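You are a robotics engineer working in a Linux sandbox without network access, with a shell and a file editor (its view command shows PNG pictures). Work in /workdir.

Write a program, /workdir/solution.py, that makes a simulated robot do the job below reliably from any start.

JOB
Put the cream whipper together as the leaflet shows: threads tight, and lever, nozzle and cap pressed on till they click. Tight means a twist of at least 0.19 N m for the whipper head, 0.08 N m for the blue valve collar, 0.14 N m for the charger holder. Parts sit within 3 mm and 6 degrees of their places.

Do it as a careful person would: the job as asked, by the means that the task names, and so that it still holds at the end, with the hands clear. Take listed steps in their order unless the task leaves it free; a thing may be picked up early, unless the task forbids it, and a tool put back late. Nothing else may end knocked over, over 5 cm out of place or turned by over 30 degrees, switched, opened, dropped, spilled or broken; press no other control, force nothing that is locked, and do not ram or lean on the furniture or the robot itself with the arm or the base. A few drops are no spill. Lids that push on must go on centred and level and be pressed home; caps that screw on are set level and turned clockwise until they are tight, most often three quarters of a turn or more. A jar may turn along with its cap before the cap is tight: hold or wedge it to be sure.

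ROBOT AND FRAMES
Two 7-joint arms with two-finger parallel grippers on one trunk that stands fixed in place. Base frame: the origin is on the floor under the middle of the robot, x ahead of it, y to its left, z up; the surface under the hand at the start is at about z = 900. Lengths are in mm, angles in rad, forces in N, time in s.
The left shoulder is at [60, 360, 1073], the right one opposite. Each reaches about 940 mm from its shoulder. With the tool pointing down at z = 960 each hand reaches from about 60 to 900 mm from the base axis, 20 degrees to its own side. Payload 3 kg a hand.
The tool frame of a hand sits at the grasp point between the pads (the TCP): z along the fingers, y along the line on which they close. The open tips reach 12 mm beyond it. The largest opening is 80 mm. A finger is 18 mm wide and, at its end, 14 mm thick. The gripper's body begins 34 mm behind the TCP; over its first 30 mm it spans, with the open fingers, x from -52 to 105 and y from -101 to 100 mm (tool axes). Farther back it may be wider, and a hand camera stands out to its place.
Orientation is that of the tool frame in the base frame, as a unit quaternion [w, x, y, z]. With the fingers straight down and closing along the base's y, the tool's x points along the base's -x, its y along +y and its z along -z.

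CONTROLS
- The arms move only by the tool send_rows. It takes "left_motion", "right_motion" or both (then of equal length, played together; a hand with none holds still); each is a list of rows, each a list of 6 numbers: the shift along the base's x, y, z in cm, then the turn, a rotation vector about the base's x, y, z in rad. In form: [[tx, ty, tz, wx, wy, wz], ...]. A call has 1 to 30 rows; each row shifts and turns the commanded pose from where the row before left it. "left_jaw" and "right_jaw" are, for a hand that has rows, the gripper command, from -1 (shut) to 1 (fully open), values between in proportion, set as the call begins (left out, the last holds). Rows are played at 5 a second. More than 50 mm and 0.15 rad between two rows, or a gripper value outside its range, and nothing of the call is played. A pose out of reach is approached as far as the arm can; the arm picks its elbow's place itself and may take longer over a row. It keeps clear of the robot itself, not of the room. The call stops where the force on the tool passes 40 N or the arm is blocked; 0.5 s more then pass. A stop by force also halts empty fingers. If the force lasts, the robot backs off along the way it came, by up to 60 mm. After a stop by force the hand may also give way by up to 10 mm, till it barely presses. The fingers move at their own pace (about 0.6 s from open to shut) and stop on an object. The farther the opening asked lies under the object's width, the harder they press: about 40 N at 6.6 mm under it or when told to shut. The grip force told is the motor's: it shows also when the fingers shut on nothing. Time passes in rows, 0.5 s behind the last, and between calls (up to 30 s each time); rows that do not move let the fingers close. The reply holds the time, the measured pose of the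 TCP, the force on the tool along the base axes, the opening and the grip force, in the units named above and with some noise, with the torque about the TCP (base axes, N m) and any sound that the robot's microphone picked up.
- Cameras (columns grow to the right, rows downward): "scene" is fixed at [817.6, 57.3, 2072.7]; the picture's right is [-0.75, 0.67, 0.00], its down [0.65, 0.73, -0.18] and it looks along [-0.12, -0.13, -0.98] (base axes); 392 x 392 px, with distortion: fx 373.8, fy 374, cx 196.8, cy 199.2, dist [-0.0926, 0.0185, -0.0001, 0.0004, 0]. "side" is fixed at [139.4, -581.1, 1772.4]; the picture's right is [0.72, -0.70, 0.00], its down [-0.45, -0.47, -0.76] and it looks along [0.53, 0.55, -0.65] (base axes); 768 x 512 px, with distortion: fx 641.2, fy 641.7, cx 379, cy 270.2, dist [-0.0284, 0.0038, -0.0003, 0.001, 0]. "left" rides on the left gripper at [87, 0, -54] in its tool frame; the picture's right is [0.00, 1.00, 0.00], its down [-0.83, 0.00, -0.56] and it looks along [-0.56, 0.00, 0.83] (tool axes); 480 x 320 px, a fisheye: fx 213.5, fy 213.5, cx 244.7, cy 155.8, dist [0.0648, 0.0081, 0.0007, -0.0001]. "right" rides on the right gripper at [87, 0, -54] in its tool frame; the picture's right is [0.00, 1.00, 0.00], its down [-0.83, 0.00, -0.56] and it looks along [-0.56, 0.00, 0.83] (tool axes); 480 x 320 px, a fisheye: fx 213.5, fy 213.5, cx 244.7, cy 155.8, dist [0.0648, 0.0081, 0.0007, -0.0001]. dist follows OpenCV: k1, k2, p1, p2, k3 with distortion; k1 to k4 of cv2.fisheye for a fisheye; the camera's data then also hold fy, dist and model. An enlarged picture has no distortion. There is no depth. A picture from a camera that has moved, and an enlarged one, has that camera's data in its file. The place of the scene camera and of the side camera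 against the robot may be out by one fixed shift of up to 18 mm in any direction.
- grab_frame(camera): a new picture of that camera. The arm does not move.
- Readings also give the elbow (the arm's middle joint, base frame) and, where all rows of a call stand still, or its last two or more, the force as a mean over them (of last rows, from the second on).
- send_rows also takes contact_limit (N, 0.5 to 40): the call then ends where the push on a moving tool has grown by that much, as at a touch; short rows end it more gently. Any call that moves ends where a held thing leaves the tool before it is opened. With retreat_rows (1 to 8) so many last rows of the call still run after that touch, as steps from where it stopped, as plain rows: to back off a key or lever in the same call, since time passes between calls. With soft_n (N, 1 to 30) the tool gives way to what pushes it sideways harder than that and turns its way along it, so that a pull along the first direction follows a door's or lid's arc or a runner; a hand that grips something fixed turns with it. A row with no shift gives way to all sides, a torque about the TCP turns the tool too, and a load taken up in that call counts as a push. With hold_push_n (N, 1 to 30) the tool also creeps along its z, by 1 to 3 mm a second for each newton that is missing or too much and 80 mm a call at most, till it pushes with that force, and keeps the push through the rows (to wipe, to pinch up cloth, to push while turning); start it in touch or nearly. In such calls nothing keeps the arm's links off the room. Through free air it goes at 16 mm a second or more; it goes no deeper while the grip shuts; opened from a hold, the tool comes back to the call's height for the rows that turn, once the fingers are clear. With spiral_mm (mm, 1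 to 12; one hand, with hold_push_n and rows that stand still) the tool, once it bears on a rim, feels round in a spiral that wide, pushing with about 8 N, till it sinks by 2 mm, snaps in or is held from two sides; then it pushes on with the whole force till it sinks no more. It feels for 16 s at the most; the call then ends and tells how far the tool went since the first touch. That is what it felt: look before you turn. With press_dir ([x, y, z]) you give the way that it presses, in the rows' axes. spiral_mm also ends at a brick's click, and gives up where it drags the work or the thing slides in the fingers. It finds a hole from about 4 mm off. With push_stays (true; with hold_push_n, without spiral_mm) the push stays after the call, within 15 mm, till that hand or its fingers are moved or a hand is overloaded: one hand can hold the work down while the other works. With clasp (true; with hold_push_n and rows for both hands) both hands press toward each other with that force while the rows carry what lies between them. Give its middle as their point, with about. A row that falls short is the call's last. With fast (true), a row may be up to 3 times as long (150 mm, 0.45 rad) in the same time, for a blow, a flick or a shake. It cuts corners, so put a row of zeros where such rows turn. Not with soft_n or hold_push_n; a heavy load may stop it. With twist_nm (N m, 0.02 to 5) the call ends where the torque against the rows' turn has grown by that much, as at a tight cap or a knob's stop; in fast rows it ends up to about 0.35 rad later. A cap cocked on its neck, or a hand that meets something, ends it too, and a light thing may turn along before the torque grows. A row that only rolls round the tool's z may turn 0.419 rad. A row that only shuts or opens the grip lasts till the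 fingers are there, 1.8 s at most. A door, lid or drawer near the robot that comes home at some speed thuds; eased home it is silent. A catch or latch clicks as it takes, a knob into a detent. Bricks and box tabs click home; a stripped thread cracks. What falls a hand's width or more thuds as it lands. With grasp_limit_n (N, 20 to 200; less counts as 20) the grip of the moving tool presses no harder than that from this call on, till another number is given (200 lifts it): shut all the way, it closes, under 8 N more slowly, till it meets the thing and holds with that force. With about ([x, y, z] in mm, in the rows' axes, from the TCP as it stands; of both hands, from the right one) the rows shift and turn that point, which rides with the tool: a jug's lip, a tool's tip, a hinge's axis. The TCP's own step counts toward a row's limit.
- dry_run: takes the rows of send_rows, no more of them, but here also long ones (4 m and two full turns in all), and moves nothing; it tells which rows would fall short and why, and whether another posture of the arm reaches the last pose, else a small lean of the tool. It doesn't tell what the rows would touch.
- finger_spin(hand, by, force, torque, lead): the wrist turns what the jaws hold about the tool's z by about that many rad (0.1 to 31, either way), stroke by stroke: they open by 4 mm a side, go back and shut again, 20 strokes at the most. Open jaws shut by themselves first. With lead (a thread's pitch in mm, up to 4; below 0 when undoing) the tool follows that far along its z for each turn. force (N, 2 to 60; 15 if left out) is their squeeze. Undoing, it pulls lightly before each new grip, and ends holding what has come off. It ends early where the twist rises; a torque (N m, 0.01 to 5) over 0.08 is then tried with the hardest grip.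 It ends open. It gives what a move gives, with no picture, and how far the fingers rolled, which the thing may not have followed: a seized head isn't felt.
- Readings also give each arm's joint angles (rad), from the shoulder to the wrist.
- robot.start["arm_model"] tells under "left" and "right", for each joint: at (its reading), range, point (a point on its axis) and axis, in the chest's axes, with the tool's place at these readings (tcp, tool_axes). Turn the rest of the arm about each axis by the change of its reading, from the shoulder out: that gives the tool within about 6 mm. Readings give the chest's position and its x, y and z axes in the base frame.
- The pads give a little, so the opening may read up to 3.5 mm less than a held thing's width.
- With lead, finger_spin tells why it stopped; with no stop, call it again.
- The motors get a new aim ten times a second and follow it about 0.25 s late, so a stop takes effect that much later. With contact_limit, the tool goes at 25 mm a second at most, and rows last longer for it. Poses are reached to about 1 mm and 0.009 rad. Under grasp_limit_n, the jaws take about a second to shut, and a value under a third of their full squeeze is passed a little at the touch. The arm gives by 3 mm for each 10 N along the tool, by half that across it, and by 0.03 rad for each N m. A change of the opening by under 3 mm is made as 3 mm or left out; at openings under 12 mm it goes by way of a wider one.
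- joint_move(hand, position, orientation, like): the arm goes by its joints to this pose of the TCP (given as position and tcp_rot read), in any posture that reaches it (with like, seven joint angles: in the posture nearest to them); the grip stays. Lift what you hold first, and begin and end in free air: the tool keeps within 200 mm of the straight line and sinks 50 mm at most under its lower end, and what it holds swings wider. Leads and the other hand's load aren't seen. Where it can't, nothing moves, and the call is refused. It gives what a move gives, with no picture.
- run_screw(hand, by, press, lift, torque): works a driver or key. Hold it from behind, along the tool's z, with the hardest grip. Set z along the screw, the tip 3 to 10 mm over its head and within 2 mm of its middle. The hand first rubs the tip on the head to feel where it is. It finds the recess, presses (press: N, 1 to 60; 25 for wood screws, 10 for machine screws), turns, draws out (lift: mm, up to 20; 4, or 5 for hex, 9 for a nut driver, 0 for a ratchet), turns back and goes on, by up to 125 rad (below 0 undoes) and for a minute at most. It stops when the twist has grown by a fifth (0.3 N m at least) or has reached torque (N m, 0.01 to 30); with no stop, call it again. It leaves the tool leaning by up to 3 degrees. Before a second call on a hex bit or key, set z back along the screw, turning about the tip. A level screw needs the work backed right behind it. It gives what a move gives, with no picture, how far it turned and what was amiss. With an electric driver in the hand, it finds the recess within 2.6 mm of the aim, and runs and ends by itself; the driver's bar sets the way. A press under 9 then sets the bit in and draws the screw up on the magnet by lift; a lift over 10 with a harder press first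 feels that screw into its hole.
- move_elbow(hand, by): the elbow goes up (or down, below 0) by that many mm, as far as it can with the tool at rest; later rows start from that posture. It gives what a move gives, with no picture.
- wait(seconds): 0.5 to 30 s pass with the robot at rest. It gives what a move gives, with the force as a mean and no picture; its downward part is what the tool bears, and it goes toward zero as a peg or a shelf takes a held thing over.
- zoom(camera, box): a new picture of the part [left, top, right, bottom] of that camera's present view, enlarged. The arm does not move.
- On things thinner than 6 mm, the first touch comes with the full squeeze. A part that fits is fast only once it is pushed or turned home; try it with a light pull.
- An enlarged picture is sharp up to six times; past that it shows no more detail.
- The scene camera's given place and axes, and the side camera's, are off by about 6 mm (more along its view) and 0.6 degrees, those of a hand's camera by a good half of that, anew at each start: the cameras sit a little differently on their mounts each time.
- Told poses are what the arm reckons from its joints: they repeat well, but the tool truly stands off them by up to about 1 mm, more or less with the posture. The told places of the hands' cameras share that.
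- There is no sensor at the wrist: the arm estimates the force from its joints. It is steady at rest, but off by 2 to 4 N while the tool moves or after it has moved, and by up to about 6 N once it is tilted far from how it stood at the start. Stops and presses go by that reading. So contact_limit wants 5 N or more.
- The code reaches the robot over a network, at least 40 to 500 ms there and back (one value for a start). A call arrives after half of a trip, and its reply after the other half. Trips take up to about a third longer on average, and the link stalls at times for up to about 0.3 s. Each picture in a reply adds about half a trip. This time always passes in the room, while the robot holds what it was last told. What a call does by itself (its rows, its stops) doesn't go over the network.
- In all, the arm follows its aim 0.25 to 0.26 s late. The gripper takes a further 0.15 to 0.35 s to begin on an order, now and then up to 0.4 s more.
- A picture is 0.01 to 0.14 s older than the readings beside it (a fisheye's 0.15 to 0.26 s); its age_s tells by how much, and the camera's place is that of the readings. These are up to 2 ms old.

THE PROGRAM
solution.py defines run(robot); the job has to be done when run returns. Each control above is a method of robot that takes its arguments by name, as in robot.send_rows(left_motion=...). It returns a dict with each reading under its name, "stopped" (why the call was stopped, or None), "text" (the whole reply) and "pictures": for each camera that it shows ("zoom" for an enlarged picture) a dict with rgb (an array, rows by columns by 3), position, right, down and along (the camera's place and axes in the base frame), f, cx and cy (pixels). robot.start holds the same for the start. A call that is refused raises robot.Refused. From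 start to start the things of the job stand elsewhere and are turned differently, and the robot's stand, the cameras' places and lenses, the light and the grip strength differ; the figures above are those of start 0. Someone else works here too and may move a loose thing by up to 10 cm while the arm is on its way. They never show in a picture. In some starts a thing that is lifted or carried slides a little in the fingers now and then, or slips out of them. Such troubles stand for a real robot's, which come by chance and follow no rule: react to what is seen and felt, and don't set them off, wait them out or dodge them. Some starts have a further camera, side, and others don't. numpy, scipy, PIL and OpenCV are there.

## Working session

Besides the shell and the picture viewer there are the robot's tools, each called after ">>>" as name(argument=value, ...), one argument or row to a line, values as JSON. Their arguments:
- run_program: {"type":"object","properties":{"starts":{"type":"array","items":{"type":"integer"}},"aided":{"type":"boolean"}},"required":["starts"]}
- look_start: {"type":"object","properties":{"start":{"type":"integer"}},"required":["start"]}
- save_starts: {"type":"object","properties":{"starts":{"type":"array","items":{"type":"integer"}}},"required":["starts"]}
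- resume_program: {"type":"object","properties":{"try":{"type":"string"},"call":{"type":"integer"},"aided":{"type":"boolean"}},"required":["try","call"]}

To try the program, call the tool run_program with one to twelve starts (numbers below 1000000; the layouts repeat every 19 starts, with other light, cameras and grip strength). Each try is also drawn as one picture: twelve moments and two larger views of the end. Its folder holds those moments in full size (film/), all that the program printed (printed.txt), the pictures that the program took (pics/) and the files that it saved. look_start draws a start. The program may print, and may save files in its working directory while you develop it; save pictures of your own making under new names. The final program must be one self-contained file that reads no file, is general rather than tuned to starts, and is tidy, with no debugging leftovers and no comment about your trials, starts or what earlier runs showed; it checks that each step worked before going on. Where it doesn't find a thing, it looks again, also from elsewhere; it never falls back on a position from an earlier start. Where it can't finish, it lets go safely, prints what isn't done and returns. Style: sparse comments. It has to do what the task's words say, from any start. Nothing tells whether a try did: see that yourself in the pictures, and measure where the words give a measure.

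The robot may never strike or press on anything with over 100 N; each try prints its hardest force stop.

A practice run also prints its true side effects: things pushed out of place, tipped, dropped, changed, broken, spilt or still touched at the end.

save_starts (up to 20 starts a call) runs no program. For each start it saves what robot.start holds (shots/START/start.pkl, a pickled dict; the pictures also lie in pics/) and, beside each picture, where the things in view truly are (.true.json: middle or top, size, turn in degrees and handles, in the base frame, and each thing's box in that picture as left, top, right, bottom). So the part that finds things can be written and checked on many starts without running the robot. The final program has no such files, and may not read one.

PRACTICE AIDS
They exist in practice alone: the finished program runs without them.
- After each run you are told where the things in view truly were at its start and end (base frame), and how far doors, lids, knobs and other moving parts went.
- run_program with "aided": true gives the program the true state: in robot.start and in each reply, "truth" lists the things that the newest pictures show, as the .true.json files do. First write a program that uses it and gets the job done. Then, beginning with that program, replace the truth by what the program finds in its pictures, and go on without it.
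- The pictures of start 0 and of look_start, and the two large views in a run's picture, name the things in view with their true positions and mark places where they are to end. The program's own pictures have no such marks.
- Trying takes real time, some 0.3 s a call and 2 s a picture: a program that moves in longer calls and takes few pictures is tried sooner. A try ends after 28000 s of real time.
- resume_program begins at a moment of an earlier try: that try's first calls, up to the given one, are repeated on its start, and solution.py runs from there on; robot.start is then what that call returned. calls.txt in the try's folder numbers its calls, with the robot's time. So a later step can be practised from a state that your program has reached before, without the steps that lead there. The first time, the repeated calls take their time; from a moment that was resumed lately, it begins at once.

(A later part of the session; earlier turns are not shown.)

```bash
cd /workdir && cat src/a_geom.py src/b_vision.py
```

```text
"""Puts the cream whipper together: one hand holds the bottle while the other fits the parts."""
from collections import namedtuple
from contextlib import suppress
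from dataclasses import dataclass
from itertools import product

import cv2
import numpy as np
from scipy.spatial import ConvexHull
from scipy.spatial.transform import Rotation

COUNTER = 900.0
BOARD = COUNTER + 64.0
UP = np.array([0.0, 0.0, 1.0])


# Poses are 4 x 4 matrices in mm; angles are in degrees unless they go to the robot.

def frame(position=(0, 0, 0), axes=np.eye(3)):
    pose = np.eye(4)
    pose[:3, :3], pose[:3, 3] = axes, position
    return pose


def shift(x=0.0, y=0.0, z=0.0):
    return frame((x, y, z))


def twist(step):
    return frame(step[:3], cv2.Rodrigues(np.array(step[3:], float))[0])


def turn(x=0.0, y=0.0, z=0.0):
    return twist(np.radians([0, 0, 0, x, y, z]))


def inverse(pose):
    return frame(-pose[:3, 3] @ pose[:3, :3], pose[:3, :3].T)


def apply(pose, points):
    return np.asarray(points) @ pose[:3, :3].T + pose[:3, 3]


def moved_to(pose, position):
    return frame(position, pose[:3, :3])


def step_between(start, end):
    spin = Rotation.from_matrix(end[:3, :3] @ start[:3, :3].T).as_rotvec()
    return np.r_[end[:3, 3] - start[:3, 3], spin]


def stepped(pose, step):
    return frame(pose[:3, 3] + step[:3], twist(step)[:3, :3] @ pose[:3, :3])


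def norm(vector):
    return np.linalg.norm(vector, axis=-1)


def unit(vector):
    return vector / np.maximum(norm(vector), 1e-9)[..., None]


def bearing(vector):
    return np.degrees(np.arctan2(vector[1], vector[0]))


def wrap(angle):
    return (angle + 180) % 360 - 180


def tilt(pose):
    return np.degrees(np.arccos(np.clip(pose[2, 2], -1, 1)))


def upright(pose):
    return shift(*pose[:3, 3]) @ turn(z=bearing(pose[:3, 0]))


DOWN = turn(y=180)
LEVEL = frame(axes=[[0, 0, 1], [0, -1, 0], [1, 0, 0]])


class Piece:
    """A convex piece of a thing; rims are further edges on its top, as (radius, centre)."""

    def __init__(self, colour, corners, rims=()):
        self.colour, self.corners, self.rims = colour, np.array(corners, float), rims
        self.planes = np.unique(ConvexHull(self.corners).equations.round(4), axis=0)


def circle(radius, centre, count=40):
    angles = np.linspace(0, 2 * np.pi, count, endpoint=False)
    return np.c_[np.cos(angles), np.sin(angles), 0 * angles] * radius + centre


def lathe(colour, *profile, at=(0, 0), rims=()):
    corners = np.vstack([circle(r, (*at, z)) for r, z in profile])
    return Piece(colour, corners, [(r, (*at, profile[-1][1])) for r in rims])


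def block(xs, ys, zs):
    return np.array([(x, y, z) for x in xs for y in ys for z in zs], float)


VALVE_BOSS, CHARGER_BOSS, PIN = (0, 15.7), (0, -15.2), (-19.7, 0)
SHAPES = {
    'bottle': [lathe('steel', (30.3, 0), (30.3, 107.5), (28.3, 115.5), (23.2, 122.4)),
               lathe('steel', (22.1, 122.4), (22.1, 137.7), rims=(22, 18.2))],
    'gasket': [lathe('red', (16.3, 0), (16.3, 8)), lathe('red', (21.5, 8), (21.5, 11))],
    'head': [lathe('black', (29.2, 0), (29.2, 23.5), (25.6, 26.8)),
             lathe('steel', (9.05, 26.8), (9.05, 37), at=VALVE_BOSS, rims=(6.6,)),
             lathe('steel', (9.6, 26.8), (9.6, 37), at=CHARGER_BOSS, rims=(7.25,)),
             lathe('steel', (3, 26.8), (3, 35), (2.2, 36.8), at=PIN)],
    'valve': [lathe('brass', (4.25, 0), (5.15, 11.5)), lathe('brass', (6, 11.5), (6, 23.5), (5, 25.6))],
    'collar': [lathe('blue', (12.5, 0), (12.5, 25.5), (10.1, 27.5)),
               lathe('blue', (5.6, 27.5), (5.6, 36.4), (4.5, 38.2))],
    'lever': [lathe('blue', (6.55, 0), (6.55, 12.3), (5.6, 16)),
              Piece('blue', np.vstack([block([x], [-y, y], [0.6, 8.2]) for x, y in
                                       ((-4, 5.05), (-39.9, 7.1), (-42.3, 5.8), (-43.7, 3.4))]))],
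    'charger': [lathe('steel', (4.3, 0), (4.3, 11.1)),
                lathe('steel', (4.3, 11.1), (7.45, 15.4), (9, 21.3), (9, 58), (7.4, 62.9), (3.1, 65.6))],
    'holder': [lathe('black', (13, 0), (13.45, 65), (12.2, 70.2), (7.6, 72.3))],
    'nozzle': [lathe('white', (9.6, 0), (9.6, 12), (9, 24), (5.5, 44.1))],
    'cap': [lathe('red', (9.55, 0), (9.55, 12.6), (6, 16))],
}
CUPS = {'valve': [lathe('wood', (10, 0), (10, 8.5))], 'charger': [lathe('wood', (12, 0), (12, 11.5))]}

# seat: the part's final place from the bottle's foot; rest: how far above it the part rests unfastened;
# entered: how far above it the part is past the rim; pinch: where it is gripped; width: its width there.
Part = namedtuple('Part', 'seat rest entered pinch width')
PARTS = {
    'gasket': Part((0, 0, 130), 0, 7.5, (0, 0, 9), 43),
    'head': Part((0, 0, 123), 8, 11.3, (0, 0, 15), 58.4),
    'valve': Part((*VALVE_BOSS, 148), 0, 7, (0, 0, 21), 12),
    'collar': Part((*VALVE_BOSS, 149.5), 4.5, 7.5, (0, 0, 20), 25),
    'lever': Part((*PIN, 149.5), 0.5, 5, (-6, 0, 8), 13),
    'charger': Part((*CHARGER_BOSS, 148), 0, 6, (0, 0, 46), 18),
    'holder': Part((*CHARGER_BOSS, 149.5), 4.5, 7.5, (0, 0, 52), 26.6),
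    'nozzle': Part((*VALVE_BOSS, 177.5), 4, 7.5, (0, 0, 19), 19),
    'cap': Part((*VALVE_BOSS, 213), 2, 5, (0, 0, 8), 19),
}
Thread = namedtuple('Thread', 'turns pitch tight')
THREADS = {'head': Thread(2.5, 3, 0.19), 'collar': Thread(3, 1.5, 0.08), 'holder': Thread(3, 1.5, 0.14)}
PUSH_FITS = ('lever', 'nozzle', 'cap')
KEYED = ('head', 'lever')
FLAT = ('gasket', 'head', 'lever')


def placed(pieces, pose):
    return [Piece(piece.colour, apply(pose, piece.corners), [(r, apply(pose, at)) for r, at in piece.rims])
            for piece in pieces]


def cloud(pieces, pose=np.eye(4)):
    """Points all over the surface of the pieces."""
    lines = [np.linspace(piece.corners, np.roll(piece.corners, 40, 0), 3, endpoint=False) for piece in pieces]
    return apply(pose, np.hstack(lines).reshape(-1, 3))


def bounds(pieces, pose=np.eye(4)):
    points = cloud(pieces, pose)
    return points.min(0), points.max(0)


# Seeing: the outlines of the known shapes are fitted to the edges in the hand cameras' pictures.

MOUNT = frame((87, 0, -54), np.transpose([[0, 1, 0], [-0.8276, 0, -0.5613], [-0.5613, 0, 0.8276]]))
MOUNT_SLACK = np.array([3, 3, 6, 0.007, 0.007, 0.007])
CONTRAST = {'red': (0, 1, 0.3), 'blue': (0, -0.9, 0.9), 'brass': (0, 0.3, -1), 'black': (-1, 0, 0)}
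WOOD = (4.8, 0.2, -0.33)
AREAS = {'gasket': 1050, 'collar': 650, 'lever': 550, 'holder': 1300, 'head': 1900, 'cap': 300,
         'bottle': 6300, 'valve': 160, 'nozzle': 450, 'charger': 330}
FAINT, FAIR, GOOD, SURE = 0.25, 0.35, 0.45, 0.55
Match = namedtuple('Match', 'points normals edges scale quality')


def tones(rgb):
    """Brightness, red over green and blue over green, all as logarithms."""
    logs = np.log(cv2.GaussianBlur(rgb.astype(np.float32), (0, 0), 0.8) + 8)
    return np.dstack([logs.mean(2), logs[..., 0] - logs[..., 1], logs[..., 2] - logs[..., 1]])


def sample(image, pixels):
    pixels = np.ascontiguousarray(pixels, np.float32)
    return cv2.remap(image, pixels, None, cv2.INTER_LINEAR, borderMode=cv2.BORDER_REPLICATE)


def camera_axes(picture):
    return np.c_[picture['right'], picture['down'], picture['along']]


class Camera:
    """A hand camera; the error of its mount is learnt from several views of one thing."""

    def __init__(self, picture):
        self.lens = picture
        self.error = np.zeros(6)
        self.weight = np.diag(MOUNT_SLACK ** -2)
        self.calibrated = False

    def pixels(self, points):
        angle = np.arctan2(norm(points[..., :2]), points[..., 2])
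        radius = angle * np.polyval([*self.lens['dist'][::-1], 1], angle ** 2) * self.lens['f']
        return unit(points[..., :2]) * radius[..., None] + (self.lens['cx'], self.lens['cy'])


@dataclass
class Body:
    """A shape at a pose; slack is how far it may be off along and about the given axes."""
    pieces: list
    pose: np.ndarray
    slack: tuple = (3, 3, 0, 0, 0, 0)
    axes: np.ndarray = None
    quality: float = 0.0

    def __post_init__(self):
        if self.axes is None:
            self.axes = shift(*self.pose[:3, 3])
        self.sigma = np.maximum(self.slack, 0.01) * np.repeat([1, np.pi / 180], 3)
        self.guess, self.offset = self.pose, np.zeros(6)

    def displace(self, offset):
        self.offset = offset
        self.pose = self.axes @ twist(offset) @ inverse(self.axes) @ self.guess


def blocked(eye, points, piece, pose):
    """Which of the points have the piece between them and the eye."""
    back = inverse(pose)
    eye = apply(back, eye)
    rate = (apply(back, points) - eye) @ piece.planes[:, :3].T + 1e-12
    crossing = -(piece.planes[:, :3] @ eye + piece.planes[:, 3]) / rate
    return np.where(rate < 0, crossing, 0).max(1) < np.where(rate > 0, crossing, 1).min(1).clip(max=1)


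def spread_along(loop, pixels, spacing):
    """Evenly spaced points on a closed line, with its outward normals in the picture."""
    sides = np.roll(pixels, -1, 0) - pixels
    ends = np.r_[0, np.cumsum(norm(sides))]
    marks = np.arange(0, ends[-1] - 1e-3, max(spacing, ends[-1] / 400))
    side = np.searchsorted(ends, marks, 'right') - 1
    share = (marks - ends[side]) / norm(sides)[side]
    normals = unit(sides[side][:, ::-1] * (1, -1))
    normals *= np.sign(np.sum(normals * (pixels[side] - pixels.mean(0))))
    return loop[side] + (np.roll(loop, -1, 0) - loop)[side] * share[:, None], normals


class View:
    """An enlarged picture; screens are bodies that may hide what is looked for."""

    def __init__(self, picture, camera, tcp):
        self.camera, self.f = camera, picture['f']
        self.centre = np.array([picture['cx'], picture['cy']])
        self.tones = tones(picture['rgb'])
        self.size = np.array(self.tones.shape[1::-1])
        self.tool = frame(tcp, camera_axes(picture) @ MOUNT[:3, :3].T)
        self.screens = []

    @property
    def pose(self):
        return self.tool @ MOUNT @ twist(self.camera.error)

    def pixels(self, points):
        local = apply(inverse(self.pose), points)
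        return local[..., :2] / np.maximum(local[..., 2:], 5) * self.f + self.centre

    def point(self, pixel, height):
        ray = (pixel - self.centre) / self.f @ self.pose[:3, :2].T + self.pose[:3, 2]
        return self.pose[:3, 3] + ray * (height - self.pose[2, 3]) / np.minimum(ray[..., 2:], -1e-3)

    def scale(self, point):
        return self.f / max(apply(inverse(self.pose), point)[2], 30)

    def covered_by(self, bodies):
        """A mask of the pixels on or next to the bodies and screens."""
        mask = np.zeros(self.tones.shape[:2], np.uint8)
        for body in (*bodies, *self.screens):
            for piece in body.pieces:
                pixels = self.pixels(apply(body.pose, piece.corners)).clip(-5000, 5000)
                cv2.fillConvexPoly(mask, cv2.convexHull(pixels.astype(np.int32)), 1)
        return cv2.dilate(mask, np.ones((9, 9))) > 0

    def outline(self, body, others=()):
        """The body's visible outline: points, normals in the picture and expected contrasts."""
        eye, found = self.pose[:3, 3], []
        for piece in body.pieces:
            corners = apply(body.pose, piece.corners)
            hull = cv2.convexHull(self.pixels(corners).astype(np.float32), returnPoints=False)
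            loops = [corners[hull.ravel()]]
            if apply(inverse(body.pose), eye)[2] > piece.corners[:, 2].max() + 20:
                loops += [apply(body.pose, circle(*rim)) for rim in piece.rims]
            for loop in loops:
                spacing = np.clip(self.scale(loop.mean(0)), 2, 5)
                points, normals = spread_along(loop, self.pixels(loop), spacing)
                pixels = self.pixels(points)
                keep = ((pixels > 6) & (pixels < self.size - 7)).all(1)
                beside = points + 0.4 * normals @ self.pose[:3, :2].T
                for owner in (body, *others, *self.screens):
                    for screen in owner.pieces:
                        if screen is not piece:
                            alike = screen.colour == piece.colour and piece.colour in CONTRAST
                            ends = beside + unit(beside - eye) * (200 if alike else -1)
                            keep &= ~blocked(eye, ends, screen, owner.pose)
                contrast = np.tile(CONTRAST.get(piece.colour, (0, 0, 0)), (len(points), 1))
                found.append(np.c_[points, normals, contrast][keep])
        return np.split(np.vstack(found), [3, 5], axis=1)


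def edge_strength(image, pixels, normals, contrast, reach):
    change = sample(image, pixels - reach * normals) - sample(image, pixels + reach * normals)
    plain = np.sqrt(change ** 2 @ np.float32([1, 4, 4]))
    return np.maximum(np.einsum('ijk,jk->ij', change, contrast), plain * np.where(contrast.any(1), 0.3, 1))


def quarters(normals):
    return np.round(bearing(normals.T) / 90).astype(int) % 4


def fair_shares(normals):
    """Weights that give the top, bottom and sides of an outline a like say."""
    quarter = quarters(normals)
    shares = 1 / (np.bincount(quarter)[quarter] + 0.04 * len(normals))
    return shares / shares.sum()


def align(view, body, others=()):
    """Searches the body's slack for the pose at which its outline stands out best."""
    points, normals, contrast = view.outline(body, others)
    if len(points) < 12:
        return
    chosen = np.searchsorted(np.cumsum(fair_shares(normals)), np.linspace(0, 0.999, 100))
    points, normals, contrast = points[chosen], normals[chosen], contrast[chosen]
    scale = view.scale(points.mean(0))
    local = apply(inverse(body.axes), points)
    dice = np.random.default_rng(0)
    best = np.zeros((1, 6))
    for count, width, reach in ((1200, 1.3, 1.6), (700, 0.3, 0.9), (400, 0.08, 0.5)):
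        trials = np.vstack([best, best[np.arange(count) % len(best)] + dice.normal(0, width, (count, 6))])
        offsets = trials * body.sigma
        moved = local @ Rotation.from_rotvec(-offsets[:, 3:]).as_matrix() + offsets[:, None, :3]
        image = cv2.GaussianBlur(view.tones, (0, 0), 0.5 * reach * scale)
        pixels = view.pixels(apply(body.axes, moved))
        strength = edge_strength(image, pixels, normals, contrast, max(1, reach * scale))
        score = np.tanh(strength / 0.6).mean(1) - 0.002 * (trials ** 2) @ (np.array(body.slack) > 0)
        best = trials[np.argsort(-score)[:12]]
    body.displace(best[0] * body.sigma)


def match_edges(view, body, others, reach):
    """Pairs outline points, in the body's frame, with the strongest edge within reach (mm)."""
    points, normals, contrast = view.outline(body, others)
    if len(points) < 12:
        return Match(points[:0], normals[:0], normals[:0], 1.0, 0.0)
    scale = max(view.scale(points.mean(0)), 4)
    steps = np.linspace(-reach, reach, 33)
    pixels = view.pixels(points) + scale * steps[:, None, None] * normals
    strength = edge_strength(view.tones, pixels, normals, contrast, 1.2)
    peak = strength.argmax(0)
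    good = (abs(steps[peak]) < reach) & (strength.max(0) > 0.07)
    edges = pixels[peak, np.arange(len(peak))]
    return Match(apply(inverse(body.pose), points[good]), normals[good], edges[good], scale,
                 fair_shares(normals) @ (good & (abs(steps[peak]) < 0.3)))


def fit(views, body, others=()):
    """Refines the body's pose by least squares; several views refine the camera's mount too."""
    camera, calibrate = views[0].camera, len(views) > 1
    before = camera.error
    prior = np.zeros((12, 12))
    prior[:6, :6] = np.diag(body.sigma ** -2)
    prior[6:, 6:] = camera.weight * (1 if calibrate else 1e9)
    if calibrate:
        starts = [fit_loosely(view, body, 1 if camera.calibrated else 5, others) for view in views]
    else:
        align(views[0], body, others)
        starts = [body]
    matches = [match_edges(view, start, others, 0.9) for view, start in zip(views, starts)]
    for tolerances, reach in (((20, 1, 0.3), 0.8), ((0.2, 0.2), 0.5), ((0.15, 0.15), 1.0)):
        for tolerance in tolerances:
            system, pull = prior.copy(), prior @ np.r_[body.offset, camera.error - before]
            for view, match in zip(views, matches):
                slopes, misses = linearise(view, body, match)
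                weights = 3 / (1 + (misses / tolerance) ** 2)
                system += slopes.T @ (slopes * weights[:, None])
                pull += slopes.T @ (misses * weights)
            change = np.linalg.solve(system, pull)
            body.displace(body.offset - change[:6])
            camera.error = camera.error - change[6:]
        matches = [match_edges(view, body, others, reach) for view in views]
    body.quality = min(match.quality for match in matches)
    if calibrate and body.quality > GOOD:
        camera.weight = np.linalg.inv(np.linalg.inv(system)[6:, 6:] + np.diag(MOUNT_SLACK / 12) ** 2)
        camera.calibrated = True
    else:
        camera.error = before
    return body


def fit_loosely(view, body, height_slack, others):
    """Fits in two rounds, with the height left free to take up the error of the camera's place."""
    slack = np.maximum(body.slack, (0, 0, height_slack, 0, 0, 0))
    first = fit([view], Body(body.pieces, body.pose, slack), others)
    if first.quality < 0.2:
        return first
    return best_of([first, fit([view], Body(body.pieces, first.pose, slack / 2), others)])


def linearise(view, body, match):
    """The edges' misses (mm) and their slopes against the body's offset and the camera's error."""
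    world = apply(body.pose, match.points)
    local = apply(inverse(view.pose), world)
    misses = ((view.pixels(world) - match.edges) * match.normals).sum(1) / match.scale
    depth = -(match.normals * local[:, :2]).sum(1) / local[:, 2]
    slope = np.c_[match.normals, depth] * view.f / local[:, 2:] / match.scale
    push = slope @ view.pose[:3, :3].T @ body.axes[:3, :3]
    lever = apply(inverse(body.axes), world) - body.offset[:3]
    return np.c_[push, np.cross(lever, push), -slope, -np.cross(local, slope)], misses


def finger_pieces(opening):
    """The two fingers in the tool frame, a little larger than they are."""
    pieces = []
    for side in (-1, 1):
        pad, knuckle = (side * (opening / 2 + np.array(ys)) for ys in ((-0.3, 15), (12, 30)))
        pieces.append(Piece('finger', block((-10, 10), pad, (-10, 13))))
        pieces.append(Piece('finger', np.r_[block((-11, 11), pad + (side * 8, 0), [0]),
                                            block((-12, 12), knuckle, [-34])]))
    return pieces


def best_of(bodies):
    return max(bodies, key=lambda body: body.quality)


def best_turn(views, name, pieces, pose, slack, others=()):
    """The body, turned about its axis as the named part may be, that suits the views best."""
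    bodies = []
    for spin, angles in resting_poses(name, False):
        fits = [fit(views[:1], Body(pieces, pose @ spin, (*slack, angles[2])), others)]
        fits += [fit([view], Body(pieces, fits[0].pose, (*slack, angles[2] / 8)), others) for view in views[1:]]
        bodies.append(Body(pieces, best_of(fits).pose, fits[-1].slack,
                           quality=np.mean([body.quality for body in fits])))
    return best_of(bodies)


def resting_poses(name, overturned):
    """The ways in which a part may stand, or lie, as (orientation, slack of its three angles)."""
    around = [turn(z=yaw) for yaw in range(0, 360, 45)]
    if not overturned:
        return [(pose, (0, 0, 15)) for pose in around] if name in KEYED else [(np.eye(4), (0, 0, 0))]
    rolls = {'lever': (90, 180, 270), 'valve': (90, 30), 'charger': (90, 30), 'nozzle': (92,)}.get(name, (90,))
    poses = [pose @ turn(x=roll) for roll in rolls for pose in around]
    poses += [turn(x=180)] * (name in ('gasket', 'head', 'cap'))
    return [(pose, (15, 15, 15) if tilt(pose) < 45 else (0.3, 0.3, 15)) for pose in poses]


def hollow_agrees(view, cap):
    """Whether the cap's nearer end is dark in its middle just if that is its open end."""
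    facing = unit(apply(inverse(cap.pose), view.pose[:3, 3]))[2]
    rings = [circle(radius, (0, 0, 13.5 * (facing > 0))) for radius in (2, 8)]
    middle, rim = np.median(sample(view.tones, view.pixels(apply(cap.pose, rings)))[..., 0], axis=1)
    return abs(facing) < 0.5 or (rim - middle > 0.2) == (facing < 0)


def credit(view, name, body, others):
    """How far a fit can be believed: it has to be in full view and to rest as the part can."""
    propped = any(norm(other.pose[:3, 3] - body.pose[:3, 3]) < 12 for other in others)
    if 5 < tilt(body.pose) < 85 and not propped or name == 'cap' and not hollow_agrees(view, body):
        return 0.0
    return np.mean(np.bincount(quarters(view.outline(body, others)[1]), minlength=4) > 3)


def recognise(view, name, point, overturned, others):
    """The best fit of a part that shows in front of this point of the surface on which it rests."""
    pixel, floor, bodies = view.pixels(point), point[2], []
    for pose, angles in resting_poses(name, overturned):
        low, high = bounds(SHAPES[name], pose)
        mirrors_wood = name in ('bottle', 'charger') and not overturned
        seen = low + (high - low) * (0.5, 0.5, 0.8 if mirrors_wood else 0.55)
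        pose = moved_to(pose, view.point(pixel, floor + seen[2] - low[2]) - seen)
        cup = [Body(CUPS[name], pose)] if name in CUPS and not overturned else []
        body = fit_loosely(view, Body(SHAPES[name], pose, (7, 7, 0, *angles)), 3, others + cup)
        lowest = min(cloud(body.pieces, body.pose), key=lambda corner: corner[2])
        landed = shift(*view.point(view.pixels(lowest), floor) - lowest) @ body.pose
        quality = body.quality * credit(view, name, body, others)
        bodies.append(Body(body.pieces, landed, (5, 5, 0.3 * overturned, *angles), quality=quality))
    return best_of(bodies)


def patches(view, name, board, floor, known):
    """Pixels at the middles of patches that have the part's colour and about its size."""
    rows, columns = np.mgrid[:view.size[1], :view.size[0]]
    ground = view.point(np.dstack([columns, rows]), BOARD)
    on_board = board.margin(ground) > 5
    light, red, blue = np.moveaxis(cv2.GaussianBlur(view.tones, (0, 0), 0.8), 2, 0)
    wood = np.median(view.tones[on_board & (red - blue > 0.25)], axis=0) if on_board.any() else WOOD
    grey = (red - blue < wood[1] - wood[2] - 0.22) & (red - blue > -0.35)
    black = (light < wood[0] - 0.7) & (red - blue < wood[1] - wood[2] - 0.1) & (red - blue > -0.35)
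    mask = {'red': red - wood[1] > 0.45,
            'blue': red - blue < -0.35,
            'brass': (blue < wood[2] - 0.3) & (red - wood[1] < 0.4),
            'black': black,
            'white': grey & ~black,
            'steel': grey & (on_board | ~black)}[SHAPES[name][0].colour]
    mask &= (on_board == (floor == BOARD)) & ~view.covered_by(known)
    count, _, stats, middles = cv2.connectedComponentsWithStats(mask.astype(np.uint8))
    found = []
    for index in range(1, count):
        area = stats[index, cv2.CC_STAT_AREA] / view.scale(view.point(middles[index], floor + 20)) ** 2
        found.append((abs(np.log(area / AREAS[name])), index))
    return [middles[index] for misfit, index in sorted(found)[:6] if misfit < 1.3]


class Board:
    """The wooden board, as the largest wood-coloured rectangle in the hand cameras' pictures."""

    def __init__(self, pictures):
        xs, ys = np.mgrid[200:1200:4, -900:900:4]
        ground = np.dstack([xs, ys, 0 * xs + BOARD])
        wood = np.zeros(xs.shape, bool)
        for picture in pictures:
            local = (ground - picture['position']) @ camera_axes(picture)
            pixels = Camera(picture).pixels(local)
            light, red, blue = np.moveaxis(sample(tones(picture['rgb']), pixels), 2, 0)
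            inside = ((pixels > 0) & (pixels < picture['rgb'].shape[1::-1])).all(2)
            wood |= inside & (light > 4.3) & (red - blue > 0.3) & (red < 0.45) & (blue < -0.17)
        wood = cv2.morphologyEx(wood.astype(np.uint8), cv2.MORPH_OPEN, np.ones((9, 9)))
        blobs = cv2.findContours(wood, cv2.RETR_EXTERNAL, cv2.CHAIN_APPROX_NONE)[0]
        rim = max(blobs, key=cv2.contourArea, default=np.zeros((1, 1, 2), int))[:, 0]
        centre, size, angle = cv2.minAreaRect(ground[rim[:, 1], rim[:, 0], :2].astype(np.float32))
        if abs(wrap(2 * angle)) > 90:
            size, angle = size[::-1], angle - 90
        self.pose = shift(*centre, BOARD) @ turn(z=wrap(2 * angle) / 2)
        self.half = np.array(size) / 2

    def margin(self, points):
        """How far inside the board's edge the points lie, seen from above."""
        return (self.half - abs(apply(inverse(self.pose), points)[..., :2])).min(-1)

    def floor(self, points):
        return np.where(self.margin(points) > -10, BOARD, COUNTER)


def pose_in_hand(view, name, held, others=()):
    """Where a held part is in the tool frame: as it was, unless a slid pose fits clearly better."""
    def tried(change, slack):
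        return fit([view], Body(SHAPES[name], view.tool @ change @ held, slack, view.tool), others)

    def distance(body):
        return norm(cloud(SHAPES[name], body.pose) - cloud(SHAPES[name], view.tool @ held)).max()

    fits = [tried(np.eye(4), (0.7, 0.5, 0.7, 0.2, 0.3, 0.5))]
    fits += [tried(turn(y=slant) @ shift(z=drop), (0.7, 0.5, 3, 0.2, 2.5, 1))
             for drop in (1, 7, 14, 21) for slant in (-15, -7, 0, 7, 15)]
    same = max([body.quality for body in fits if distance(body) < 2.5], default=0)
    best = best_of(fits)
    if best.quality > max(same + 0.14, 0.5):
        return inverse(view.tool) @ best.pose, best.quality
    return held, same
```

```bash
cd /workdir && cat src/c_arm.py
```

```text
# Moving.

REACH = 705
SIDE_POSTURE = [0.7, 0.1, 0.1, 2.35, -2.2, 1.1, -0.55]
STILL = np.zeros(6)


class Setback(Exception):
    """Something went wrong that another attempt may put right."""


def hand_boxes(opening):
    """Boxes, as (low, high) in the tool frame, round the body, camera, wrist and fingers."""
    boxes = [((-52, -101, -140), (40, 101, -34)), ((40, -30, -100), (105, 30, -34)),
             ((-60, -60, -260), (60, 60, -140))]
    for half_width, thickness, back, front in ((9, 14, -10, 12), (11, 28, -34, -10)):
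        for near in (opening / 2, -opening / 2 - thickness):
            boxes.append(((-half_width, near, back), (half_width, near + thickness, front)))
    return np.array(boxes, float)


def box_points(boxes, spacing=20):
    return np.vstack([block(*(np.linspace(a, b, int((b - a) / spacing) + 2) for a, b in zip(*box)))
                      for box in boxes])


def clearance(pose, boxes, points):
    local = apply(inverse(pose), points)[:, None]
    return np.maximum(boxes[:, 0] - local, local - boxes[:, 1]).max(2).min(initial=100)


def hand_yaw(pose):
    return wrap(bearing(pose[:3, 1]) - 90)


def lean(pose):
    return 180 - tilt(pose)


def pointing_down(position, yaw=0.0):
    return shift(*position) @ turn(z=yaw) @ DOWN


def at_height(pose, height):
    return moved_to(pose, (*pose[:2, 3], height))


def interpolate(poses, pace):
    for start, end in zip(poses, poses[1:]):
        step = step_between(start, end)
        count = int(max(norm(step[:3]) / pace, norm(step[3:]) / 0.12)) + 1
        yield from (stepped(start, step * (index + 1) / count) for index in range(count))


class Arm:
    """One arm; load names the part in its fingers, and held is that part's pose in the tool frame."""

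    def __init__(self, robot, name):
        self.robot, self.name, self.reply = robot, name, robot.start
        self.side = 1 if name == 'left' else -1
        self.shoulder = np.array([60.0, 360.0 * self.side, 1073.0])
        self.park = pointing_down((430, 400 * self.side, 1260))
        self.camera = Camera(robot.start['pictures'][name])
        self.load, self.held, self.clicked = None, np.eye(4), False

    def reading(self, key):
        return self.reply[f'{self.name}_{key}']

    @property
    def pose(self):
        w, x, y, z = self.reading('tcp_rot')
        return frame(self.reading('position'), Rotation.from_quat([x, y, z, w]).as_matrix())

    @property
    def foot(self):
        return (self.pose @ self.held)[:3, 3]

    def holds(self, name):
        if name == 'gasket':
            return self.reading('finger_force') > 0.8
        return self.reading('finger_force') > 3 and abs(self.reading('opening') + 1 - PARTS[name].width) < 4

    def stretch(self, pose):
        """The distance from the shoulder to the wrist with the tool at this pose."""
        shoulder = apply(inverse(pose), self.shoulder)
        return np.hypot(shoulder[2] + 207, norm(shoulder[:2]) - 88)

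    def within_reach(self, pose, reach=REACH):
        while self.stretch(pose) > reach:
            pose = shift(*2 * unit(self.shoulder[:2] - pose[:2, 3])) @ pose
        return pose

    def easy_yaw(self, position):
        """The yaw at which the last joint is in the middle of its range."""
        return bearing(position - self.shoulder) - 45 * self.side

    def roll_of(self, pose):
        return wrap(hand_yaw(pose) - self.easy_yaw(pose[:3, 3]))

    def reaches(self, *poses):
        return all(self.stretch(pose) <= REACH and abs(self.roll_of(pose)) < 152 - lean(pose) / 2
                   for pose in poses)

    def play(self, steps, jaw=None, **options):
        """Sends steps (mm and rad) as rows; returns why they were stopped, if they were."""
        options[f'{self.name}_motion'] = (np.array(steps) / np.repeat([10, 1], 3)).tolist()
        if jaw is not None:
            options[f'{self.name}_jaw'] = min(jaw / 40 - 1, 1)
        self.reply = self.robot.send_rows(**options)
        self.clicked |= any(line.startswith('heard') and ('snap' in line or 'click' in line)
                            for line in self.reply['text'].splitlines())
        if self.load and not self.holds(self.load):
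            self.load = None
            raise Setback('it slipped out of the fingers')
        return self.reply['stopped']

    def go(self, *poses, pace=45, **options):
        """Moves through the poses, by pace mm a row; returns whether a touch ended the move."""
        reach = np.clip(max(self.stretch(self.pose), self.stretch(poses[-1])) + 1, REACH, REACH + 8)
        path = [self.within_reach(pose, reach) for pose in interpolate([self.pose, *poses], pace)]
        path = list(interpolate([self.pose, *path], 47))
        for _ in range(len(path) // 29 + 4):
            batch = path[:29]
            steps = [step_between(*pair) for pair in zip([self.pose, *batch], batch)]
            stopped = self.play([*steps, STILL], **options)
            if stopped and 'left the tool' in stopped:
                self.play([STILL, STILL])
                path = path[np.argmin([norm(step_between(self.pose, pose)) for pose in batch]):]
            elif stopped and 'contact_limit' in options:
                return True
            elif stopped or norm(self.pose[:3, 3] - batch[-1][:3, 3]) > 15:
                raise Setback(f'the {self.name} arm fell short ({stopped})')
            else:
                path = path[29:]
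            if not path:
                return False
        raise Setback(f'the {self.name} arm keeps being stopped')

    def over(self, pose, ceiling):
        """The pose, at the height at which the hand and its load are just above the ceiling."""
        points = box_points(hand_boxes(80), 300)
        if self.load:
            points = np.r_[points, cloud(SHAPES[self.load], self.held)]
        return shift(z=ceiling - apply(pose, points)[:, 2].min()) @ pose

    def raised(self, pose, ceiling):
        return at_height(pose, max(pose[2, 3], self.over(pose, ceiling)[2, 3]))

    def travel(self, target, ceiling, **options):
        """Goes to the target above the ceiling, rolling the way that the wrist allows."""
        start, end = self.raised(self.pose, ceiling), self.raised(target, ceiling)
        way = [start, end, self.within_reach(target)]
        if abs(self.roll_of(start) - self.roll_of(end)) > 120:
            half = (start[:3, 3] + end[:3, 3]) / 2
            yaw = self.easy_yaw(half) + (self.roll_of(start) + self.roll_of(end)) / 2
            way.insert(1, pointing_down(half, yaw))
        self.go(*way, pace=30 if self.load else 42, **options)

    def grip(self, opening, **options):
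        self.play([STILL], jaw=opening, **options)

    def release(self, opening):
        self.load = None
        self.grip(opening)

    def roll(self, angle, jaw, pitch=0.0, **options):
        """Sets the jaws, then turns about the vertical, following a thread of the given pitch."""
        count = int(abs(angle) / 23) + 1
        step = np.array([0, 0, pitch * angle / 360, 0, 0, np.radians(angle)]) / count
        self.play([STILL] + [step] * count, jaw=jaw, **options)

    def press(self, force, travel):
        """Pushes down by stages until a click, the force or the travel is reached, then eases off."""
        start, idle, pushed = self.pose[2, 3], self.reading('force')[2], 0
        while (not self.clicked and pushed < 24 and start - self.pose[2, 3] < travel
               and self.reading('force')[2] - idle < force):
            if self.play([(0, 0, -1, 0, 0, 0)] * 2):
                return
            pushed += 2
        self.play([(0, 0, pushed - (start - self.pose[2, 3]), 0, 0, 0)])

    def change_posture(self, pose, like):
        x, y, z, w = Rotation.from_matrix(pose[:3, :3]).as_quat().tolist()
        self.reply = self.robot.joint_move(hand=self.name, position=pose[:3, 3].tolist(),
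                                           orientation=[w, x, y, z], like=list(like))

    def view(self, box):
        picture = self.robot.zoom(camera=self.name, box=[float(edge) for edge in box])['pictures']['zoom']
        view = View(picture, self.camera, self.reading('position'))
        view.screens = [Body(finger_pieces(self.reading('opening')), view.tool)]
        return view

    def look(self, points, margin=12):
        """An enlarged picture of the points, with a margin (mm) round them."""
        local = apply(inverse(self.pose @ MOUNT), points)
        pixels = self.camera.pixels(local)
        half = np.ptp(pixels, axis=0).max() / 2 + margin * self.camera.lens['f'] / norm(local).mean()
        half = np.clip(half, 39, 130)
        size = np.array(self.camera.lens['rgb'].shape[1::-1])
        centre = np.clip((pixels.min(0) + pixels.max(0)) / 2, half, size - half)
        return self.view([*centre - half, *centre + half])
```

```bash
cd /workdir && sed -n 1,290p src/d_job.py
```

```text
# The job.

HOLD_HEIGHT = BOARD + 55
BOTTLE_BOX = np.array([((-55, -31, -29), (200, 31, 33))])
SLANTS = range(-42, 43, 6)
MOST_SKEW = 57
# In this grip (N) the fingers slip on a tight part before its thread could strip.
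TIGHTENING_GRIP = 32


def hold_pose(position):
    return moved_to(LEVEL, (position[0] - 2, position[1], HOLD_HEIGHT))


def grasps(name, pose, floor):
    """Tool poses that pinch the part across its axis, each with its skew against that axis."""
    pinch = apply(pose, PARTS[name].pinch)
    if name == 'lever':
        yaws = bearing(pose[:3, 0]) + np.array([0, 180])
    else:
        yaws = bearing(pose[:3, 2]) + np.array([0, 180]) if 12 < tilt(pose) < 168 else range(0, 360, 15)
    for yaw, slant in product(yaws, SLANTS):
        tool = pointing_down(pinch, yaw) @ turn(y=slant) @ shift(z=-6)
        tips = apply(tool, block((-9, 9), [0], [12]))[:, 2].min()
        skew = lean(inverse(tool) @ pose)
        if skew < MOST_SKEW or name not in FLAT:
            yield skew, shift(z=max(floor + 2 - tips, 0)) @ tool


def way_down(arm, tool):
    """Poses that the hand passes on its way to a grasp and back."""
    for rise, back in product(range(0, 151, 50), (0, 40)):
        yield arm.within_reach(shift(z=rise) @ tool @ shift(z=-back))


class Job:
    """Keeps track of the whipper and of the loose parts while the arms fit one part after another."""

    def __init__(self, robot):
        self.robot = robot
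        self.arms = [Arm(robot, 'left'), Arm(robot, 'right')]
        self.board = Board([robot.start['pictures'][arm.name] for arm in self.arms])
        self.loose, self.cups, self.done = {}, [], []
        self.whipper, self.taken_from, self.favoured_yaw = None, None, 0
        self.worker, self.holder = self.arms[0], None

    @property
    def ceiling(self):
        """A height above the holding hand, the whipper and the next part, unless that is in the hand."""
        names = list(PARTS)[:len(self.done) + (not self.worker.load)]
        tops = [PARTS[name].seat[2] + PARTS[name].rest + bounds(SHAPES[name])[1][2] for name in names]
        return max(HOLD_HEIGHT + 105, BOARD + max(tops, default=0)) + 20

    def seat(self, name):
        return self.whipper.pose @ shift(*PARTS[name].seat)

    def bodies(self, but=None):
        loose = [body for name, body in self.loose.items() if name != but]
        return loose + [self.whipper] * bool(self.whipper)

    def clutter(self, but=None):
        bodies = [body for name, body in self.loose.items() if name != but] + self.cups
        return np.vstack([np.zeros((0, 3))] + [cloud(body.pieces, body.pose)[::3] for body in bodies])

    def station(self):
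        """Points on the whipper and on the hand that holds it."""
        hand = apply(hold_pose(self.whipper.pose[:3, 3]), box_points(hand_boxes(60)))
        return np.r_[cloud(self.whipper.pieces, self.whipper.pose)[::3], hand]

    # Finding things.

    def overview(self, arm, spot, yaw=0.0):
        pose = pointing_down((*spot[:2], BOARD + 246), yaw) @ shift(x=60)
        arm.travel(arm.raised(pose, self.ceiling), self.ceiling, jaw=80)
        return arm.view((95, 5, 395, 205))

    def scan(self, arm, spot, names, yaw, floors):
        """Looks down at the area round the spot for the named parts; a single one may have fallen over."""
        wide, views = self.overview(arm, spot, yaw), {}
        for floor, name in product(floors, names):
            found = [self.loose[name]] if name in self.loose else []
            if found and floor == COUNTER:
                continue
            for pixel in patches(wide, name, self.board, floor, self.bodies()):
                point, key = wide.point(pixel, floor), tuple(pixel // 20)
                if key not in views:
                    views[key] = arm.look([point], 130 if name == 'bottle' else 95)
                found += [recognise(views[key], name, point, overturned, self.bodies() + self.cups)
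                          for overturned in {False, len(names) == 1}]
            if found and best_of(found).quality > (GOOD if name in ('bottle', 'head', 'valve') else SURE):
                self.loose[name] = best_of(found)

    def survey(self, names):
        """Searches the board, and then from other sides also the counter round it, for the parts."""
        if self.holder:
            self.withdraw(self.worker)
            self.let_go()
        for ahead, yaw in ((0, 0), (-150, 0), (0, 60), (100, -30)):
            floors = (BOARD, COUNTER) if ahead and len(names) == 1 else (BOARD,)
            for arm, offsets in zip(self.arms, ((0.6,), (0, -0.6))):
                for offset in offsets:
                    if any(name not in self.loose for name in names):
                        spot = apply(self.board.pose, (ahead, offset * self.board.half[1], 0))
                        self.scan(arm, spot, names, -yaw * arm.side, floors)
                self.withdraw(arm)

    def find(self, name, near):
        """Looks for a part that has gone astray: where it was last, on its seat, then everywhere."""
        if near is not None:
            self.scan(self.worker, near, [name], 0, (BOARD, COUNTER))
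            if name not in self.loose and self.holder and norm(near[:2] - self.seat(name)[:2, 3]) < 80:
                body = self.on_seat(name, self.views_from_above(self.worker, self.whipper))
                if body.quality > SURE:
                    self.loose[name] = body
            if name not in self.loose:
                self.scan(self.worker, near, [name], -100 * self.worker.side, (BOARD, COUNTER))
        if name not in self.loose:
            self.survey([name])
        return name in self.loose

    def on_seat(self, name, views):
        """The best fit of the part where it would rest on the whipper."""
        pose = self.seat(name) @ shift(z=PARTS[name].rest + 2)
        return best_turn(views, name, SHAPES[name], pose, (2, 2, 4, 3, 3), [self.whipper])

    def views_from_above(self, arm, body):
        """Two pictures of the body, with the hand turned a quarter between them."""
        poses = [arm.raised(pointing_down(body.pose[:3, 3], yaw - 15 * arm.side), self.ceiling)
                 for yaw in (-50, 50)]
        points, views = cloud(body.pieces, body.pose), []
        for pose in sorted(poses, key=lambda pose: abs(arm.roll_of(pose) - arm.roll_of(arm.pose))):
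            arm.travel(pose, self.ceiling, jaw=80)
            views.append(arm.look(points[points[:, 2] > points[:, 2].max() - 110], 20))
        return views

    def inspect(self, arm, views=None):
        """Measures where the whipper stands and how its head is turned; returns whether it was seen."""
        views = views or self.views_from_above(arm, self.whipper)
        slack = (3, 3, 0, 0, 0, 4) if self.holder and arm.camera.calibrated else (6, 6, 0, 0, 0, 4)
        body = fit(views, Body(self.whipper.pieces, self.whipper.pose, slack))
        self.whipper.quality = body.quality
        if body.quality > FAIR:
            self.whipper.pose = body.pose
        return body.quality > FAIR

    def find_whipper(self, arm):
        """Looks round the place where the whipper stood."""
        stood = self.whipper.pose
        wide, offsets = self.overview(arm, stood[:3, 3]), np.arange(-100, 101, 25)
        tries = [fit([wide], Body(self.whipper.pieces, shift(*offset) @ stood, (10, 10, 0, 0, 0, 10)))
                 for offset in block(offsets, offsets, [0]) if norm(offset) < 115]
        for body in sorted(tries, key=lambda body: -body.quality)[:3]:
            self.whipper.pose = body.pose
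            if self.inspect(arm):
                return
        self.whipper.pose = stood
        raise Setback('the bottle is not where it stood')

    # Holding the bottle.

    def withdraw(self, arm):
        if norm(step_between(arm.pose, arm.park)) > 10:
            arm.travel(arm.park, self.ceiling)

    def let_go(self):
        arm = self.holder
        if arm:
            arm.release(80)
            back = hold_pose(self.whipper.pose[:3, 3]) @ shift(2, 0, -70)
            arm.go(at_height(back, max(back[2, 3], arm.pose[2, 3])), pace=20)
            arm.go(shift(-80, 60 * arm.side) @ at_height(back, BOARD + 186))
            arm.change_posture(arm.park, self.robot.start[f'{arm.name}_joint angles'])
            self.holder = None

    def take_hold(self, arm):
        """Grips the bottle from the robot's side, low enough to leave its top free."""
        if self.holder is arm and abs(arm.reading('opening') - 59) < 4:
            return
        self.let_go()
        self.withdraw(self.worker)
        if not self.inspect(arm):
            self.find_whipper(arm)
        hold = hold_pose(self.whipper.pose[:3, 3])
        ready = at_height(hold, BOARD + 186) @ shift(z=-150)
        arm.travel(pointing_down(ready[:3, 3] + (0, 100 * arm.side, 100)), self.ceiling)
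        arm.change_posture(ready, SIDE_POSTURE)
        self.holder = arm
        if not arm.go(hold @ shift(z=-70), pace=10, contact_limit=15):
            view = arm.look(cloud(self.whipper.pieces, self.whipper.pose))
            still_there = fit([view], Body(self.whipper.pieces, self.whipper.pose)).quality > FAINT
            if still_there and not arm.go(hold, pace=5, contact_limit=10):
                arm.grip(0, grasp_limit_n=200)
        if abs(arm.reading('opening') - 59) > 4:
            self.let_go()
            raise Setback('the hand missed the bottle')
        self.whipper.quality = 0

    def spots(self):
        """The bottle's place, and those along the board's near edge to which it can be slid freely."""
        here, clutter = self.whipper.pose[:3, 3], self.clutter()
        if any(body.pose[2, 3] > HOLD_HEIGHT for body in self.loose.values()):
            return [here]
        boxes = np.r_[hand_boxes(60), BOTTLE_BOX]
        least = min(clearance(hold_pose(here), boxes, clutter) - 1, 10)
        along = np.arange(100 - self.board.half[1], self.board.half[1] - 100, 15)
        edge = apply(self.board.pose, block([55 - self.board.half[0]], along, [0]))
        return [here] + [spot for spot in edge if self.holder.stretch(hold_pose(spot)) < REACH - 80
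                         and all(clearance(hold_pose(point), boxes, clutter) > least
                                 for point in np.linspace(here, spot, int(norm(spot - here) / 15) + 2))]

    def workable(self, spot, name):
        """Whether the working hand reaches over the whipper with the part, were the bottle at the spot."""
        height = max(bounds(self.whipper.pieces, self.whipper.pose)[1][2], HOLD_HEIGHT + 105)
        return self.worker.stretch(pointing_down((*spot[:2], height + PARTS[name].pinch[2] + 35))) < REACH - 25

    def slide_bottle(self, spot):
        arm, way = self.holder, spot - self.whipper.pose[:3, 3]
        if norm(way) > 1:
            start = at_height(moved_to(LEVEL, arm.pose[:3, 3]), HOLD_HEIGHT)
            end = shift(*way[:2]) @ start
            try:
                arm.go(shift(z=3) @ start, shift(z=3) @ end, end, pace=20)
            finally:
                self.whipper.pose = shift(*step_between(start, arm.pose)[:2]) @ self.whipper.pose
                self.whipper.quality = 0
            arm.grip(65)
            arm.grip(0)

    # Picking up.

    def room(self, arm, name, tool, obstacles):
        """The open hand's clearance at a pose low over the board; negative where it cannot be."""
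        boxes = hand_boxes(PARTS[name].width + 16)
        hand = apply(tool, box_points(boxes[:3], 40))
        if arm.reaches(tool, tool @ shift(z=-40)) and (hand[:, 2] > self.board.floor(hand) + 3).all():
            return clearance(tool, boxes, obstacles)
        return -1

    def possible_grasps(self, arm, name, pose, obstacles):
        """The arm's grasps of the part as (cost, tool pose); the plain grasp costs least."""
        found = []
        for skew, tool in grasps(name, pose, self.board.floor(pose[:3, 3])):
            room = self.room(arm, name, tool, obstacles)
            if room > 1:
                cost = 10 * skew + 500 * (skew > MOST_SKEW) + 10 * max(5 - room, 0)
                found.append((cost + abs(wrap(hand_yaw(tool) - self.favoured_yaw)) / 5, tool))
        return sorted(found, key=lambda grasp: grasp[0])

    def plan_pick(self, name):
        """Chooses a hand and a grasp, and has the other hand hold the bottle where it leaves room."""
        pose, choices = self.loose[name].pose, []
        across = pose[1, 3] - self.whipper.pose[1, 3]
        for arm, other in (self.arms, self.arms[::-1]):
            options = self.possible_grasps(arm, name, pose, self.clutter(but=name))
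            if options:
                choices.append((options[0][0] - arm.side * across + 150 * (arm is self.holder), arm, other, options))
        if not choices:
            raise Setback('no hand can grip it the way it lies')
        _, self.worker, other, options = min(choices, key=lambda choice: choice[0])
        self.take_hold(other)
        here, station = self.whipper.pose[:3, 3], self.station()
        spots = [(min(norm(spot - here), 20 + norm(spot - here) / 10) + 40 * (not self.workable(spot, name)), spot)
                 for spot in self.spots()]
        plans = [(cost + effort, tool, spot) for cost, tool in options for effort, spot in spots]
        boxes = hand_boxes(PARTS[name].width + 16)
        for margin, (_, tool, spot) in product((10, 0), sorted(plans, key=lambda plan: plan[0])):
            if all(clearance(pose, boxes, station + spot - here) > margin for pose in way_down(self.worker, tool)):
                self.slide_bottle(spot)
                return tool
        raise Setback('there is no room to grip it')

    def pick(self, name):
        tool = self.plan_pick(name)
        arm, seen = self.worker, self.loose[name]
        if self.whipper.quality < FAIR and self.workable(self.whipper.pose[:3, 3], name):
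            self.inspect(arm)
        views = [] if arm.camera.calibrated else self.views_from_above(arm, seen)
        near, floor = tool @ shift(z=-40), self.board.floor(seen.pose[:3, 3])
        arm.travel(near if floor == BOARD else arm.raised(near, self.ceiling), self.ceiling,
                   jaw=PARTS[name].width + 16)
        if floor < BOARD and arm.go(near, pace=5, contact_limit=8):
            raise Setback('something on the counter is in the way')
        views.append(arm.look(cloud(seen.pieces, seen.pose), 18))
        body = fit(views, Body(seen.pieces, seen.pose, seen.slack), self.bodies(but=name) + self.cups)
        options = [pose for _, pose in grasps(name, body.pose, floor)]
        if body.quality < FAINT or not options:
            raise Setback('it is no longer where it was seen')
        self.close_on(name, body.pose, min(options, key=lambda pose: norm(step_between(tool, pose)[3:])))
```

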